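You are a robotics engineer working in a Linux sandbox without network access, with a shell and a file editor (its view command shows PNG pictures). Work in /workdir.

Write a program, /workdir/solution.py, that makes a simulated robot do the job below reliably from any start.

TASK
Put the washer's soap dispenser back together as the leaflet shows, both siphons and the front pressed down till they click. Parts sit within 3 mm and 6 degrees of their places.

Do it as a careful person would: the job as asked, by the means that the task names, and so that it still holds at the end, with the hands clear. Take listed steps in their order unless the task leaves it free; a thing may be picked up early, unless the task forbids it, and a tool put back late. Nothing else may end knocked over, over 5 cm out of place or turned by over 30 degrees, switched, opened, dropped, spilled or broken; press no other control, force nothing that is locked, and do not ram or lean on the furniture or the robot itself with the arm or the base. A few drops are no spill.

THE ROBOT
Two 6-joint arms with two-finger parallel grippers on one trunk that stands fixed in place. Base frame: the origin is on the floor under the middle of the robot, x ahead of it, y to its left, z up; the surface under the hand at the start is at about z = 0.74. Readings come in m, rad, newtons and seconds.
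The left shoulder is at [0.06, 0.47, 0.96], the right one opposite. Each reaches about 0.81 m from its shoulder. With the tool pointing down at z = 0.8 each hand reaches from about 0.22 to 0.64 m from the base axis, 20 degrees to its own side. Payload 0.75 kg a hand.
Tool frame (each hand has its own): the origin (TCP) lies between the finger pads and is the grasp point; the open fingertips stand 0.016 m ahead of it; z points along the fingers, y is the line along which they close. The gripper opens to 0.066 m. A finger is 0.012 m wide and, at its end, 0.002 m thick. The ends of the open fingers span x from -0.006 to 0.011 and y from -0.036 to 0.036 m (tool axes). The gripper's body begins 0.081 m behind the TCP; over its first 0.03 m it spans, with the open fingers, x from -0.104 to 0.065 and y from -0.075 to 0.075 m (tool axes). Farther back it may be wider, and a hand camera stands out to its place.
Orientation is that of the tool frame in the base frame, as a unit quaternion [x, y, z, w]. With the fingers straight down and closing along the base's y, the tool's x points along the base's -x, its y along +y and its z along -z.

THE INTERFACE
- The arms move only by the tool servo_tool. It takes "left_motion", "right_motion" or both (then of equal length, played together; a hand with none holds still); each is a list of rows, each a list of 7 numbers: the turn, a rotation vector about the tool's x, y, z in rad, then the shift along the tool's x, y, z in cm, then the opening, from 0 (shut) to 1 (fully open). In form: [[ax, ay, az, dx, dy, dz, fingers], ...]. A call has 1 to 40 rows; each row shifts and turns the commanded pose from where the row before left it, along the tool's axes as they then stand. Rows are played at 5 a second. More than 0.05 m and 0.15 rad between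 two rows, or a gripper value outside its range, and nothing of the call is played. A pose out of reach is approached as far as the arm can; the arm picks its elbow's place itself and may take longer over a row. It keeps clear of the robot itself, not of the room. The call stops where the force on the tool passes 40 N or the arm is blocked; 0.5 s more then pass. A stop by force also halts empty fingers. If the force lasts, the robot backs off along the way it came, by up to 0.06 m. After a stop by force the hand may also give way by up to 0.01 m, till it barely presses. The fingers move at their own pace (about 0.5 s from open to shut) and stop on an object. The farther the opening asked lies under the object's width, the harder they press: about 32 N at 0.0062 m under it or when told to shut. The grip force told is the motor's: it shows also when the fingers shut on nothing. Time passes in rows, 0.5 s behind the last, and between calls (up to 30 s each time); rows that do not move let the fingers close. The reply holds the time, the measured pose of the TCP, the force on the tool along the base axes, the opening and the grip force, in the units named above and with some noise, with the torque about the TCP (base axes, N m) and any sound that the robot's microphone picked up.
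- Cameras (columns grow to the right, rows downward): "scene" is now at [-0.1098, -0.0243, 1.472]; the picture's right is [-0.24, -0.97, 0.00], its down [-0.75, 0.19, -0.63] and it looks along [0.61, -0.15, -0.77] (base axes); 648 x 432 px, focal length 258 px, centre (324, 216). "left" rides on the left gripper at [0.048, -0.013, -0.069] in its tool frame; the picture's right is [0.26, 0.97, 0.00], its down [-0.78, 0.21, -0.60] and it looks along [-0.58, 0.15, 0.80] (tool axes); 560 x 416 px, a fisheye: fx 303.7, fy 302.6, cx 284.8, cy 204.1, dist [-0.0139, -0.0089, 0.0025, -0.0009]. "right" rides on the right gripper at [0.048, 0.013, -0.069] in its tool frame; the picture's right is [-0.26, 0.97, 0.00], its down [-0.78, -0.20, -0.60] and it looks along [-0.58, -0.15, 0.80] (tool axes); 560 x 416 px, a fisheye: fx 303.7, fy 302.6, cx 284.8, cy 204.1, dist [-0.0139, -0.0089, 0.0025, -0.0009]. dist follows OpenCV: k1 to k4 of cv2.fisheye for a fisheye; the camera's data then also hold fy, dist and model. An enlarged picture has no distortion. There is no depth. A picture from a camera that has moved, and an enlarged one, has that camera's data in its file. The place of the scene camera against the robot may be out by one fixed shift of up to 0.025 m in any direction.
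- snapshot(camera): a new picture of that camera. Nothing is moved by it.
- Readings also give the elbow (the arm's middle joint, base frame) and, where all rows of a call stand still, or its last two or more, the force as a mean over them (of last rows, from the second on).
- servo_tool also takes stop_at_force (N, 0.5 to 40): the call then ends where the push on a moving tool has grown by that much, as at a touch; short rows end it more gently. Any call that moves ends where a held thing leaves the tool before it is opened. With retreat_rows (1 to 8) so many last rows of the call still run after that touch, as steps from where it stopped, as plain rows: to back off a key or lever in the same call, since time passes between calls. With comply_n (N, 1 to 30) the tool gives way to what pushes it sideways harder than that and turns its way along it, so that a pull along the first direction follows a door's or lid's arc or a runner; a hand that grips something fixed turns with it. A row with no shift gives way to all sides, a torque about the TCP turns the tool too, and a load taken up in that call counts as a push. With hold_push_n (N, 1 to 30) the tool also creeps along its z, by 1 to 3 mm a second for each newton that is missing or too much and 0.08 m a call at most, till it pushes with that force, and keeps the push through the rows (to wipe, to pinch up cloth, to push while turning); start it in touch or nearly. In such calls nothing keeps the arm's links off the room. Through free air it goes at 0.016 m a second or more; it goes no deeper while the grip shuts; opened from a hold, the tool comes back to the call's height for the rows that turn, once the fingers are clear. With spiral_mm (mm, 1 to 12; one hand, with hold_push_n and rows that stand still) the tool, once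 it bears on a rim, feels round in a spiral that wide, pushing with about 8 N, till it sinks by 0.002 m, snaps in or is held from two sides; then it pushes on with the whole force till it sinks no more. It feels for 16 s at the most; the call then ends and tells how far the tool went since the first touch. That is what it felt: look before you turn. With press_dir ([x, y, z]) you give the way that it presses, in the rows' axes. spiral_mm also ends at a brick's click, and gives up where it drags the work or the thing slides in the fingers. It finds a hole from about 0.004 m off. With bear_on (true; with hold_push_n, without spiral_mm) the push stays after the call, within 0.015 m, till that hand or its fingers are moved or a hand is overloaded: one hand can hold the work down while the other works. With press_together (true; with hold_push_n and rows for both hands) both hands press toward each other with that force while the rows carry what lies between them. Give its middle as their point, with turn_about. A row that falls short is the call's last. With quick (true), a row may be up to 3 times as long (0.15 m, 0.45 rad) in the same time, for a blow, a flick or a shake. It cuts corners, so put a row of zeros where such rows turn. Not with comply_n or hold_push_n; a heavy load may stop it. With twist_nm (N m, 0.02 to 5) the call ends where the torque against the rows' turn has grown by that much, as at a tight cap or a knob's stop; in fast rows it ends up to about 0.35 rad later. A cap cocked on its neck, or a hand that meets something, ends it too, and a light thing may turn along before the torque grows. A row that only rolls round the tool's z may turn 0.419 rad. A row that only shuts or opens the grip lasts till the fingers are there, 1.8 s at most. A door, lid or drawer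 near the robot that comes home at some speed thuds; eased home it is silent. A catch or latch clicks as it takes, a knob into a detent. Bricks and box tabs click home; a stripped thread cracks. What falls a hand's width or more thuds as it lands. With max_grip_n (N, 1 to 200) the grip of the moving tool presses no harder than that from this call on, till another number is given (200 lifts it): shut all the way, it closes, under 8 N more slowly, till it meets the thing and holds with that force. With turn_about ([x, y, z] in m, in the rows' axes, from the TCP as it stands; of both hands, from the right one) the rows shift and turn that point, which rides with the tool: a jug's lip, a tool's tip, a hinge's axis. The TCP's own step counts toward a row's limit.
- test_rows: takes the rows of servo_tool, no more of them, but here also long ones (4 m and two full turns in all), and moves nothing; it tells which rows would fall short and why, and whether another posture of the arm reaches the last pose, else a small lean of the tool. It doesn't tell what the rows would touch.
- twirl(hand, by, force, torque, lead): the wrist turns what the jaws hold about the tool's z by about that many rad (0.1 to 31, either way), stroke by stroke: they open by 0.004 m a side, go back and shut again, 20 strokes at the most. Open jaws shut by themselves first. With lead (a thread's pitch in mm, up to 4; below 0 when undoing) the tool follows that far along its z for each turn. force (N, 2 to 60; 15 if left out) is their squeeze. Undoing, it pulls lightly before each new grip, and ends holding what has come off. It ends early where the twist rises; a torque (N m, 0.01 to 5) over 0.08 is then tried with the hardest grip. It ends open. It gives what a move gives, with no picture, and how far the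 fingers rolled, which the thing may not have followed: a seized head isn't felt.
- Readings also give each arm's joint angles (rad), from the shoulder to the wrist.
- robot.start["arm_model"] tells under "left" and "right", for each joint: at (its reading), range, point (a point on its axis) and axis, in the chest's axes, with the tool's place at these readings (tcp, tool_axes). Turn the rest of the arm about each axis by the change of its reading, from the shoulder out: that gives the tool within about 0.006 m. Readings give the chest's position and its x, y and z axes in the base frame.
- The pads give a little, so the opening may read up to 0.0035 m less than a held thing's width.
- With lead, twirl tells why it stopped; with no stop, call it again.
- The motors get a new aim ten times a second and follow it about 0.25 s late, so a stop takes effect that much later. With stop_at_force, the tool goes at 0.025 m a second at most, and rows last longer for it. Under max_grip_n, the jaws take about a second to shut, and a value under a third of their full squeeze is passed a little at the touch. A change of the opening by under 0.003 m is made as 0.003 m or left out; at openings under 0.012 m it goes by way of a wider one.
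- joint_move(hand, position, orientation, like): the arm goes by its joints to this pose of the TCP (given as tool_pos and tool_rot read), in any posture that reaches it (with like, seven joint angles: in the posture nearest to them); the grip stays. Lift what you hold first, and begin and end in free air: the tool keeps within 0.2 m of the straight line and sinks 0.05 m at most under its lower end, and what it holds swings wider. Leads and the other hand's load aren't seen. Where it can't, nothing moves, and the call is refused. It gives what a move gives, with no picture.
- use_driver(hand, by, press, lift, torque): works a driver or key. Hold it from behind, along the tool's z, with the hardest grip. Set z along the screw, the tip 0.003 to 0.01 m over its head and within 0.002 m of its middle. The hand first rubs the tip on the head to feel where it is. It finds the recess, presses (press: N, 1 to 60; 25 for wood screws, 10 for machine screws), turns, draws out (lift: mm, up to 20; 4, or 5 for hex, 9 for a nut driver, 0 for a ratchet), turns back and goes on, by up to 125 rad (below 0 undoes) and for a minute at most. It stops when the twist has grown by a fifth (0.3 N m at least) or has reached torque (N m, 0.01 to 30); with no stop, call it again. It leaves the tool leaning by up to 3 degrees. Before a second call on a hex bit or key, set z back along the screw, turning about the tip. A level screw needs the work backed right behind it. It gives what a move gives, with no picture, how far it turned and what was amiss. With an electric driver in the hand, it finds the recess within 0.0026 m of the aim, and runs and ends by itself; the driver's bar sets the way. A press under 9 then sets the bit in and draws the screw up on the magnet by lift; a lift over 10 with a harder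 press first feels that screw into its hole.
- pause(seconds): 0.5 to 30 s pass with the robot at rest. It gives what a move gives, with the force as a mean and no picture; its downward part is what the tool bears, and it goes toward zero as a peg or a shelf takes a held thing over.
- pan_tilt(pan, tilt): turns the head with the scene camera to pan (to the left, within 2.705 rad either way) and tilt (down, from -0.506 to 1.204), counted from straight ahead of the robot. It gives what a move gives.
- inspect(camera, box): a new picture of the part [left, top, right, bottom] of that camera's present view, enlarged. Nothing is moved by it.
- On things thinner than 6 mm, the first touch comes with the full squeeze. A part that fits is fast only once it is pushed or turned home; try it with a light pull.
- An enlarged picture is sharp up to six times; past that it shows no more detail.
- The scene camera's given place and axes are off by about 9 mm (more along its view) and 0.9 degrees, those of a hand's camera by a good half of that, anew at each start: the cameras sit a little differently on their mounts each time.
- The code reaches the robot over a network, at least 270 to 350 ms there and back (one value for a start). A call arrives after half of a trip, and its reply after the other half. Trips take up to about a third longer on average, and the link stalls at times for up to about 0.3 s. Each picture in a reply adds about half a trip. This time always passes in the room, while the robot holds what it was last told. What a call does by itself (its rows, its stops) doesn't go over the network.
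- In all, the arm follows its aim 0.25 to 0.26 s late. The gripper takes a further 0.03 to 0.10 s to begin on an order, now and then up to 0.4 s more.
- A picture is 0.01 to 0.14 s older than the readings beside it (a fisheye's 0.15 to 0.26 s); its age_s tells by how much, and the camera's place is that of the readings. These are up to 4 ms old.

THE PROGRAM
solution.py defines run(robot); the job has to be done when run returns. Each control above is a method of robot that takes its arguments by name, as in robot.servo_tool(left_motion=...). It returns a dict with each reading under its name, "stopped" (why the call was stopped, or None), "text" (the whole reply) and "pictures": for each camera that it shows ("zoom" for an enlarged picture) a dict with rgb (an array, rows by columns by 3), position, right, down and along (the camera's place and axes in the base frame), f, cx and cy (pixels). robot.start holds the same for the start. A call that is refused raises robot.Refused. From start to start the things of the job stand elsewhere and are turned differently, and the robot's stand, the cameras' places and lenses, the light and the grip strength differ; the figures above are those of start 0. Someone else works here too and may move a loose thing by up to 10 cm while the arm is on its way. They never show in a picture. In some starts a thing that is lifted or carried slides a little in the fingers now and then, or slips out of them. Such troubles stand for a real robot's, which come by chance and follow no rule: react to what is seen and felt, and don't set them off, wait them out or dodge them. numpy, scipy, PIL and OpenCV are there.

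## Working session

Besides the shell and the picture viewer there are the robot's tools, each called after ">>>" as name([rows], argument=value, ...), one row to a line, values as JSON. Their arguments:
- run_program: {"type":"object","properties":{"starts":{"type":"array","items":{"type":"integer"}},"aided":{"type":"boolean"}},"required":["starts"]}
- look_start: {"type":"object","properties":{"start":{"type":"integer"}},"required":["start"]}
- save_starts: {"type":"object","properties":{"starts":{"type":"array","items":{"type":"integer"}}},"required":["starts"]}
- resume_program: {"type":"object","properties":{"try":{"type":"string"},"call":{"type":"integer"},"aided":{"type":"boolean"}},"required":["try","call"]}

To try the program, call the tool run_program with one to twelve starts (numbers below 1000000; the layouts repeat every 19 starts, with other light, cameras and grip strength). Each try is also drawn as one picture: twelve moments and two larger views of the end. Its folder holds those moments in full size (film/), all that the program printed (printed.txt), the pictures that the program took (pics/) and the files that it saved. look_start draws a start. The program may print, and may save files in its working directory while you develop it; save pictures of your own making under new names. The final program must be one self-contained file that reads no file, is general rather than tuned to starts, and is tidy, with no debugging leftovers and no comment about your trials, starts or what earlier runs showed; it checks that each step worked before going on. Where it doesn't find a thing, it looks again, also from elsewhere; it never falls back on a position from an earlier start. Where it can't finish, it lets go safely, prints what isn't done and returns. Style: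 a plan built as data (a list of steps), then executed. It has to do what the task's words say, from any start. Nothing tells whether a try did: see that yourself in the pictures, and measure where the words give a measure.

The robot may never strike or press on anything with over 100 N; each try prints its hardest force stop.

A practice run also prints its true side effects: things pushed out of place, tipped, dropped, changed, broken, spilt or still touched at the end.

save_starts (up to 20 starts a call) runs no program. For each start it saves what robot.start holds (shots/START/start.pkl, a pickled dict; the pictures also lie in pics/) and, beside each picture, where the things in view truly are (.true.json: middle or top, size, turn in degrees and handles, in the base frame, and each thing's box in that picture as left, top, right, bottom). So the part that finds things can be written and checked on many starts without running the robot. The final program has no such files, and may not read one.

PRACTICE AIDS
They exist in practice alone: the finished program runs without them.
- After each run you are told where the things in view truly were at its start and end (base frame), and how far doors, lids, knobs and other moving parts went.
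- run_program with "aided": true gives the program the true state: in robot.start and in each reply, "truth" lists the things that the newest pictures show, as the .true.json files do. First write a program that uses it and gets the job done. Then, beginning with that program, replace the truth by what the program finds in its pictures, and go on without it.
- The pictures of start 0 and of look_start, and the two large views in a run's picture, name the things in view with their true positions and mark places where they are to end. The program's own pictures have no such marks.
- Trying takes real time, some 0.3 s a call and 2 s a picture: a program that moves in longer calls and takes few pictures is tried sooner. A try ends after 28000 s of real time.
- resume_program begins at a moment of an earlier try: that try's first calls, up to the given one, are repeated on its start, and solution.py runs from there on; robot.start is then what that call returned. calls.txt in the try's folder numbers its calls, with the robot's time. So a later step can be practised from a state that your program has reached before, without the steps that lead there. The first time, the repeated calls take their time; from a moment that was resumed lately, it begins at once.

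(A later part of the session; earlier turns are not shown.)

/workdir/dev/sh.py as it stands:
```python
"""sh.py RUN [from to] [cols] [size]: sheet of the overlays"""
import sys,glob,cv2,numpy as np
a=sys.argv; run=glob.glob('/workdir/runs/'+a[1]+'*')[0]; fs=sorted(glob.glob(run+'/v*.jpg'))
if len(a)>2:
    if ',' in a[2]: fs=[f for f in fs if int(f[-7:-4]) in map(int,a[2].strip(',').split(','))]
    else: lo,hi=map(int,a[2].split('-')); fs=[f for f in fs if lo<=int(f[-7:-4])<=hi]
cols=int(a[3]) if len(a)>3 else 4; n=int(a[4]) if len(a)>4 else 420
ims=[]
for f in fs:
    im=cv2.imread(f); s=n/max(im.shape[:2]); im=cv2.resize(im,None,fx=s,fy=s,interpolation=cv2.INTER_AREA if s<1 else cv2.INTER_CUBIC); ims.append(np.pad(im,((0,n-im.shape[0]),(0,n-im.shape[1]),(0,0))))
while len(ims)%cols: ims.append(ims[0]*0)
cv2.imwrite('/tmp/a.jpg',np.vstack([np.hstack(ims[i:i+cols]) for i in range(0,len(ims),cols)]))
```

>>> resume_program(try="021_start0", call=139)

```text
start 0: the program ran to its end; ended at 586 s after 109 calls; force stops 0; side effects: none; picture: runs/022_start0/film.png
truly, at the start (base frame, m): soap dispenser middle [0.447, 0.073, 0.765], turned -164.0 degrees; soap divider middle [0.429, -0.348, 0.778], turned -82.0 degrees; prewash insert middle [0.448, -0.154, 0.778], turned -97.0 degrees; bleach siphon middle [0.364, -0.247, 0.774], turned 76.0 degrees; softener siphon middle [0.442, -0.257, 0.774], turned -172.0 degrees; dispenser front middle [0.439, -0.422, 0.786], turned -82.0 degrees; draining board middle [0.421, -0.291, 0.752], turned -82.0 degrees; network plug middle [0.566, -0.538, 0.746], turned 90.0 degrees; dispenser leaflet middle [0.767, -0.15, 0.873], turned -81.0 degrees; network plug middle [0.566, -0.582, 0.746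], turned 90.0 degrees; bottom letter boxes door middle [0.547, -0.706, 1.07], turned to 0.0 degrees (shut 0.0, open 105.0); power plug middle [0.568, -0.638, 0.745], turned 90.0 degrees
truly, at the end (base frame, m): soap dispenser middle [0.366, 0.003, 0.765], turned 178.0 degrees; soap divider middle [0.387, 0.029, 0.776], turned -2.0 degrees; prewash insert middle [0.442, -0.031, 0.776], turned 178.0 degrees; bleach siphon middle [0.36, -0.028, 0.775], turned -5.0 degrees; softener siphon middle [0.287, -0.025, 0.775], turned 175.0 degrees; dispenser front middle [0.235, 0.008, 0.78], turned 178.0 degrees; draining board middle [0.421, -0.29, 0.752], turned -82.0 degrees; teal t-shirt middle [0.63, 0.433, 0.781], its own corners (two of the hem, then the upper outer ends) [[0.694, 0.433, 0.746], [0.633, 0.43, 0.746], [0.595, 0.527, 0.746], [0.68, 0.352, 0.746]], the middle of its top edge [0.555, 0.462, 0.751], 18% lying open; network plug middle [0.566, -0.538, 0.746], turned 90.0 degrees; bottom letter boxes door middle [0.547, -0.706, 1.07], turned to 0.0 degrees (shut 0.0, open 105.0); network plug middle [0.566, -0.582, 0.746], turned 90.0 degrees; third letter boxes door middle [0.547, -0.706, 1.21], turned to 0.0 degrees (shut 0.0, open 105.0); power plug middle [0.568, -0.638, 0.745], turned 90.0 degrees; washing tub middle [0.715, 0.44, 0.777], turned 0.0 degrees; blue network lead middle [0.698, -0.56, 0.743]; power plug middle [0.568, -0.682, 0.745], turned 90.0 degrees
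truly, parts that move: bottom letter boxes door turns from 0 (shut) to 105 (open) degrees: 0 at the start, 0 to 0 on the way, 0 at the end; third letter boxes door turns from 0 (shut) to 105 (open) degrees: 0 at the start, 0 to 0 on the way, 0 at the end
```

```bash
cd /workdir; cat runs/022_start0/log.txt | cut -c1-170 | grep -v "find tray"; cat runs/022_start0/printed.txt
```

```text
139     0 == put_in divider
139     0   choose hold (-0.0 -0.2 64.9) yaw -90.0 tilt 20.0
140   321   grip 24.0 -> 23.8
141   327   move (426.8 -347.4 864.2) yaw 6.1 tilt 20.1 bend 2.17 miss [0.9 5.  2. ] mm [ 1.2  0.  -0.2] deg
142   327   find divider q0.78 n166 (426.6 -350.5 742.8) yaw 100.7 tilt 2.7 d [-0.3 -2.3 -1.7] mm [-0.2  2.8  4.7] deg 0.1s
143   329   grip 24.0 -> 23.8
146   338   settle x3 bend 2.17 miss [ 0.5 -0.2 -0.5] mm [0.1 0.1 0.2] deg
147   338   find divider q0.61 n185 (427.4 -349.6 742.8) yaw 101.1 tilt 2.4 d [0.8 0.9 0. ] mm [ 0.3 -0.2  0.4] deg 0.1s
148   342   shift [  0.    0.  -20.2] short [-0.1 -0.8 -1.3] F [ 2.  -0.7  3. ]
149   342   find divider q0.62 n197 (428.1 -349.4 743.0) yaw 101.1 tilt 2.3 d [0.7 0.2 0.2] mm [ 0.  -0.1  0. ] deg 0.1s
150   344   grip 0.0 -> 4.7
151   349   move (430.0 -348.3 914.0) yaw 10.9 tilt 17.5 bend 2.07 miss [-1.   0.8 -1.7] mm [-0.   0.1  0.1] deg
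152   355   move (387.4 -17.2 914.0) yaw 90.5 tilt 19.6 bend 1.20 miss [ 2.4 -3.8 -4.7] mm [-1.4 -0.5 -0.8] deg
153   355   fit divider q0.41 n110 d [-0.8 -2.   1.2] mm [ 0.6 -0.4 -0.7] deg
153   355   level bias [ 2.7  1.1 -0. ]
153   355   see_both off seat [ -8.   53.1 102.6] mm [ 2.5  1.5 -1. ] deg pads [-0.1  1.6 58.7] mm 
154   358   move (383.4 28.4 916.4) yaw 90.5 tilt 20.4 bend 0.95 miss [ 2.7 -2.9 -6.9] mm [-1.5 -0.5 -0.7] deg
156   364   settle x2 bend 1.04 miss [0.3 0.2 0.8] mm [ 0.2 -0.1  0.2] deg
157   364   fit divider q0.54 n112 d [-0.5 -0.5  1.6] mm [-0.  -0.3 -0.3] deg
157   364   see_both off seat [ 1.8 -0.1 65.4] mm [ 0.3 -0.2 -0.1] deg pads [ 0.2  2.6 60. ] mm 
161   377   settle x4 bend 1.06 miss [-0.  -0.  -0.2] mm [ 0.  -0.1  0.1] deg
162   377   fit divider q0.52 n113 d [-0.7 -0.4  0.6] mm [ 0.2 -0.3 -0.3] deg
162   377   see_both off seat [-1.1  0.6 47.3] mm [ 0.3  0.1 -0. ] deg pads [ 0.3  3.1 60.8] mm 
164   384   settle x2 bend 1.08 miss [ 0.  -0.1 -0. ] mm [ 0.1 -0.  -0.1] deg
165   384   fit divider q0.52 n113 d [-0.8 -0.1  0.5] mm [ 0.1 -0.3 -0.4] deg
165   384   see_both off seat [-0.3  0.6 48. ] mm [ 0.2  0.1 -0.2] deg pads [ 0.3  3.5 61.2] mm 
166   388   settle x1 bend 1.08 miss [ 0.1 -0.1  0.1] mm [ 0.1  0.1 -0. ] deg
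167   388   fit divider q0.53 n113 d [-0.9  0.1  0.3] mm [-0.  -0.3 -0.4] deg
167   388   see_both off seat [-0.3  0.6 48.3] mm [ 0.1 -0.1 -0. ] deg pads [ 0.4  3.6 61.3] mm 
174   410   settle x7 bend 1.08 miss [ 0.3  0.  -0.1] mm [ 0.2  0.2 -0.1] deg
175   410   fit divider q0.53 n114 d [-0.8  0.   0.2] mm [-0.1 -0.3 -0.3] deg
175   410   see_both off seat [-0.3  0.5 48.1] mm [-0.2 -0.3 -0.1] deg pads [ 0.4  3.6 61.4] mm 
176   413   shift [  0.   0. -12.] short [ 0.3 -1.4 -1.8] F [0.2 1.3 4.2]
177   413   fit divider q0.49 n102 d [-0.9 -0.4 -0.7] mm [ 1.  -0.3 -0.4] deg
177   413   see_both off seat [-0.2 -0.2 38. ] mm [ 0.6 -0.3  0. ] deg pads [ 0.4  3.8 61.4] mm 
178   418   shift [  0.    0.  -36.1] short [ 0.5 -1.  -0.7] F [-1.1 -0.7  2. ]
179   418   fit divider q0.67 n46 d [-0.7 -0.1 -0.8] mm [ 0.4  0.  -0.3] deg
179   418   see_both off seat [ 0.4 -0.6  1. ] mm [ 1.2 -0.6  0.5] deg pads [ 0.3  3.4 61.1] mm 
180   421   press 3 N: (383.1 25.3 806.6) yaw 91.3 tilt 20.9 F [-1.1 -1.2  2.2] clicks 2 w 4.7
181   423   press 0 N: (382.9 24.2 806.3) yaw 91.5 tilt 20.5 F [-2.8 -3.7 -1. ] clicks 2 w 4.7
182   423   fit divider q0.73 n48 d [-0.4  0.6  0.4] mm [-0.1 -0.  -0.1] deg
182   423   see_both off seat [ 0.  -0.5 -2.2] mm [ 2.2 -0.7  0.4] deg pads [ 0.4  3.9 60.8] mm 
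183   425   grip 20.0 -> 19.9
184   428   move (382.9 24.4 864.2) yaw 91.5 tilt 20.6 bend 1.06 miss [ 0.3  0.4 -0.8] mm [-0.3  0.1  0.2] deg
185   428   level bias [ 2.2  1.1 -0. ]
186   428   find divider q0.62 n83 (383.9 21.8 739.2) yaw -179.0 tilt 0.6 d [-1.  -2.2  2. ] mm [-0.6 -0.1 -0.2] deg 0.1s
186   428 == put_in front
186   428   choose hold (4.0 3.5 78.0) yaw 90.0 tilt 0.0
187   432   grip 36.0 -> 35.9
188   439   move (441.0 -424.3 864.0) yaw 7.6 tilt 0.5 bend 1.91 miss [1.2 7.4 0.5] mm [ 1.1 -0.4 -0.1] deg
189   439   find front q0.87 n261 (434.9 -423.7 744.2) yaw -78.9 tilt 2.2 d [-1.9 -2.2  1.9] mm [0.2 2.1 3.4] deg 0.2s
190   441   grip 36.0 -> 35.9
192   448   settle x2 bend 1.90 miss [ 0.4 -0.   0.3] mm [-0.  -0.1  0.2] deg
193   448   find front q0.85 n178 (435.2 -423.4 744.4) yaw -78.7 tilt 2.0 d [0.3 0.3 0.2] mm [ 0.3 -0.1  0.2] deg 0.1s
194   451   shift [ -0.    0.  -21.9] short [ 0.3 -0.5  0.3] F [ 0.7 -0.5  1.7]
195   451   find front q0.83 n180 (435.9 -423.0 744.5) yaw -78.6 tilt 2.1 d [0.7 0.4 0. ] mm [0.  0.1 0.1] deg 0.1s
196   454   grip 0.0 -> 17.5
197   458   move (441.9 -426.1 925.5) yaw 11.1 tilt 2.2 bend 1.80 miss [-1.1  0.4 -5. ] mm [-0.2  0.4 -0. ] deg
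198   465   move (232.2 -59.6 925.6) yaw -88.7 tilt 0.0 bend 1.54 miss [ 6.5 -9.1 -2.1] mm [-0.8 -1.2 -0.7] deg
199   465   fit front q0.94 n85 d [ 0.   0.1 -0.5] mm [ 0.1  0.2 -0. ] deg
199   465   level bias [ 3.8  1.4 -0. ]
199   465   see_both off seat [-10.3  67.2 110.5] mm [-0.8  1.1 -0.3] deg pads [ 3.8 -0.7 68.2] mm 
200   468   move (229.3 -0.6 925.2) yaw -89.2 tilt 0.2 bend 1.19 miss [ 7.9 -8.1 -2.2] mm [-1.  -1.5 -0.6] deg
208   494   settle x8 bend 1.28 miss [0.2 1.  0.4] mm [0.3 0.  0.1] deg
209   494   fit front q0.84 n69 d [-0.3 -0.2 -0.8] mm [ 0.5 -0.2  0.1] deg
209   494   see_both off seat [ 2.4 -1.5 42.4] mm [-0.2 -0.  -0.1] deg pads [ 3.8 -0.6 67.7] mm 
216   516   settle x7 bend 1.30 miss [ 0.2 -0.4  0.2] mm [0.1 0.  0. ] deg
217   516   fit front q0.83 n66 d [-0.2 -0.2 -0.1] mm [-0.  -0.1  0.1] deg
217   516   see_both off seat [ 1.1 -0.9 25.9] mm [ 0.2 -0.2 -0.1] deg pads [ 3.9 -0.3 67.7] mm 
225   540   settle x8 bend 1.31 miss [0.1 0.  0.4] mm [ 0.1  0.1 -0.1] deg
226   540   fit front q0.82 n69 d [-0.1  0.1  0.3] mm [-0.1 -0.1  0.1] deg
226   540   see_both off seat [ 1.3  0.5 25.1] mm [ 0.1 -0.1 -0.2] deg pads [ 3.8 -0.4 67.9] mm 
228   547   settle x2 bend 1.31 miss [-0.   0.   0.4] mm [0.  0.1 0. ] deg
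229   547   fit front q0.82 n72 d [-0.1 -0.1 -0.1] mm [ 0.  -0.1  0.2] deg
229   547   see_both off seat [ 0.2 -0.4 25. ] mm [ 0.  -0.  -0.1] deg pads [ 3.9 -0.3 67.9] mm 
230   551   settle x1 bend 1.31 miss [-0.1  0.3 -0.7] mm [-0.2 -0.   0. ] deg
231   551   fit front q0.81 n69 d [-0.2  0.1  0.2] mm [-0.1 -0.1  0.1] deg
231   551   see_both off seat [ 0.4  0.1 24.3] mm [ 0.2 -0.  -0.1] deg pads [ 3.8 -0.3 68. ] mm 
232   554   shift [  0.   0. -12.] short [ 0.   0.1 -0.5] F [ 0.1 -0.7  2. ]
233   554   fit front q0.82 n89 d [0.1 0.1 0.2] mm [-0.   0.1  0.3] deg
233   554   see_both off seat [ 0.2  0.2 12.4] mm [ 0.3  0.2 -0.1] deg pads [ 3.8 -0.4 68.1] mm 
234   558   shift [  0.    0.  -12.2] short [-0.3 -0.8 -1.7] F [1.1 2.2 3.7]
235   558   fit front q0.75 n85 d [-0.  -0.2 -0.4] mm [ 0.2 -0.1  0.2] deg
235   558   see_both off seat [-0.1 -0.4  1.1] mm [-0.2  0.4  0.3] deg pads [ 3.9 -0.2 67.9] mm 
236   560   press 4 N: (236.3 -1.3 814.5) yaw -88.7 tilt 0.6 F [1.  1.1 6. ] clicks 2 w 17.5
237   562   press 7 N: (236.4 -1.0 814.2) yaw -88.9 tilt 0.8 F [ 2.6  5.8 10.9] clicks 2 w 17.5
238   563   press 10 N: (236.2 -1.3 814.5) yaw -88.9 tilt 0.8 F [-0.7  0.2 11.9] clicks 2 w 17.5
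239   565   press 13 N: (236.2 -1.2 814.3) yaw -88.9 tilt 0.8 F [ 1.4  2.5 14.9] clicks 2 w 17.5
240   566      > heard: snap
240   566   press 16 N: (236.2 -1.0 813.4) yaw -88.9 tilt 0.7 F [-0.2 -3.2 16.1] clicks 3 w 17.5
241   568   press 18 N: (236.4 -1.2 813.2) yaw -89.0 tilt 0.8 F [ 2.1  6.1 17.9] clicks 3 w 17.5
242   571   press 0 N: (236.0 -1.3 813.2) yaw -88.9 tilt 0.8 F [ 0.5  2.  -1.3] clicks 3 w 17.5
243   571   fit front q0.82 n86 d [0.2 0.3 0.3] mm [-0.3  0.2  0.3] deg
243   571   see_both off seat [ 0.7 -0.9  0.3] mm [-0.1  0.   0. ] deg pads [ 3.8 -0.2 68. ] mm 
244   574   grip 32.0 -> 32.4
245   577   move (236.1 -1.1 863.9) yaw -88.9 tilt 0.8 bend 1.28 miss [-0.8  0.6 -0.4] mm [ 0.1  0.1 -0.3] deg
246   577   level bias [ 2.6  1.7 -0. ]
247   577   find front q0.83 n155 (239.7 -0.5 733.7) yaw -179.1 tilt 2.6 d [-0.8 -1.6 -1.3] mm [-2.6  0.1  0. ] deg 0.1s
247   577 == finish
248   585   move (420.0 -380.0 1020.0) yaw 0.0 tilt 0.0 bend 1.64 miss [ 5.3  9.2 -2.7] mm [ 1.3  0.1 -0.1] deg
```

View /workdir/runs/022_start0/film.png

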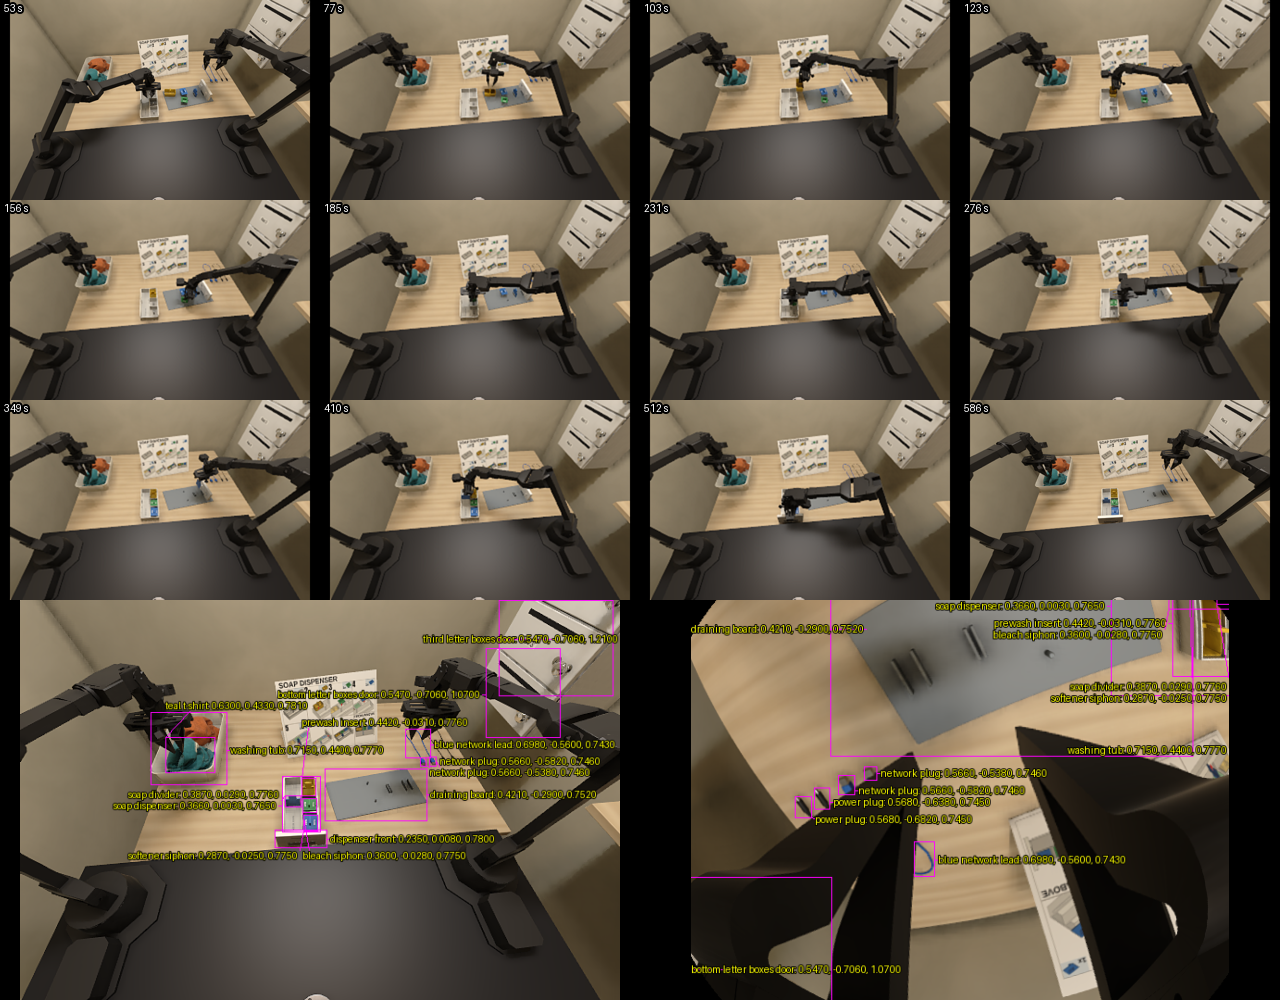

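```bash
cd /workdir; ls; ls runs/001*/pics | head -20; ls runs/002*/pics | head; grep -l leaflet -r runs/00[1-5]*/solution.py; ls runs/022_start0/pics; python3 dev/sh.py 021 111,139,104,66 4 480
```

```text
dev
mont.py
pics
runs
shots
solution.py
start0
000_left.json
000_left.png
000_right.json
000_right.png
000_scene.json
000_scene.png
001_zoom.json
001_zoom.png
002_zoom.json
002_zoom.png
176_zoom.json
176_zoom.png
179_zoom.json
179_zoom.png
185_zoom.json
185_zoom.png
187_zoom.json
187_zoom.png
192_right.json
192_right.png
196_right.json
196_right.png
202_right.json
202_right.png
205_right.json
205_right.png
208_right.json
208_right.png
217_right.json
217_right.png
219_right.json
219_right.png
221_right.json
221_right.png
224_right.json
224_right.png
227_right.json
227_right.png
228_zoom.json
228_zoom.png
232_zoom.json
232_zoom.png
236_zoom.json
236_zoom.png
238_zoom.json
238_zoom.png
243_right.json
243_right.png
254_right.json
254_right.png
263_right.json
263_right.png
273_right.json
273_right.png
276_right.json
276_right.png
278_right.json
278_right.png
280_right.json
280_right.png
282_right.json
282_right.png
291_right.json
291_right.png
294_right.json
294_right.png
295_zoom.json
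295_zoom.pngls: cannot access 'runs/001*/pics': No such file or directory
```

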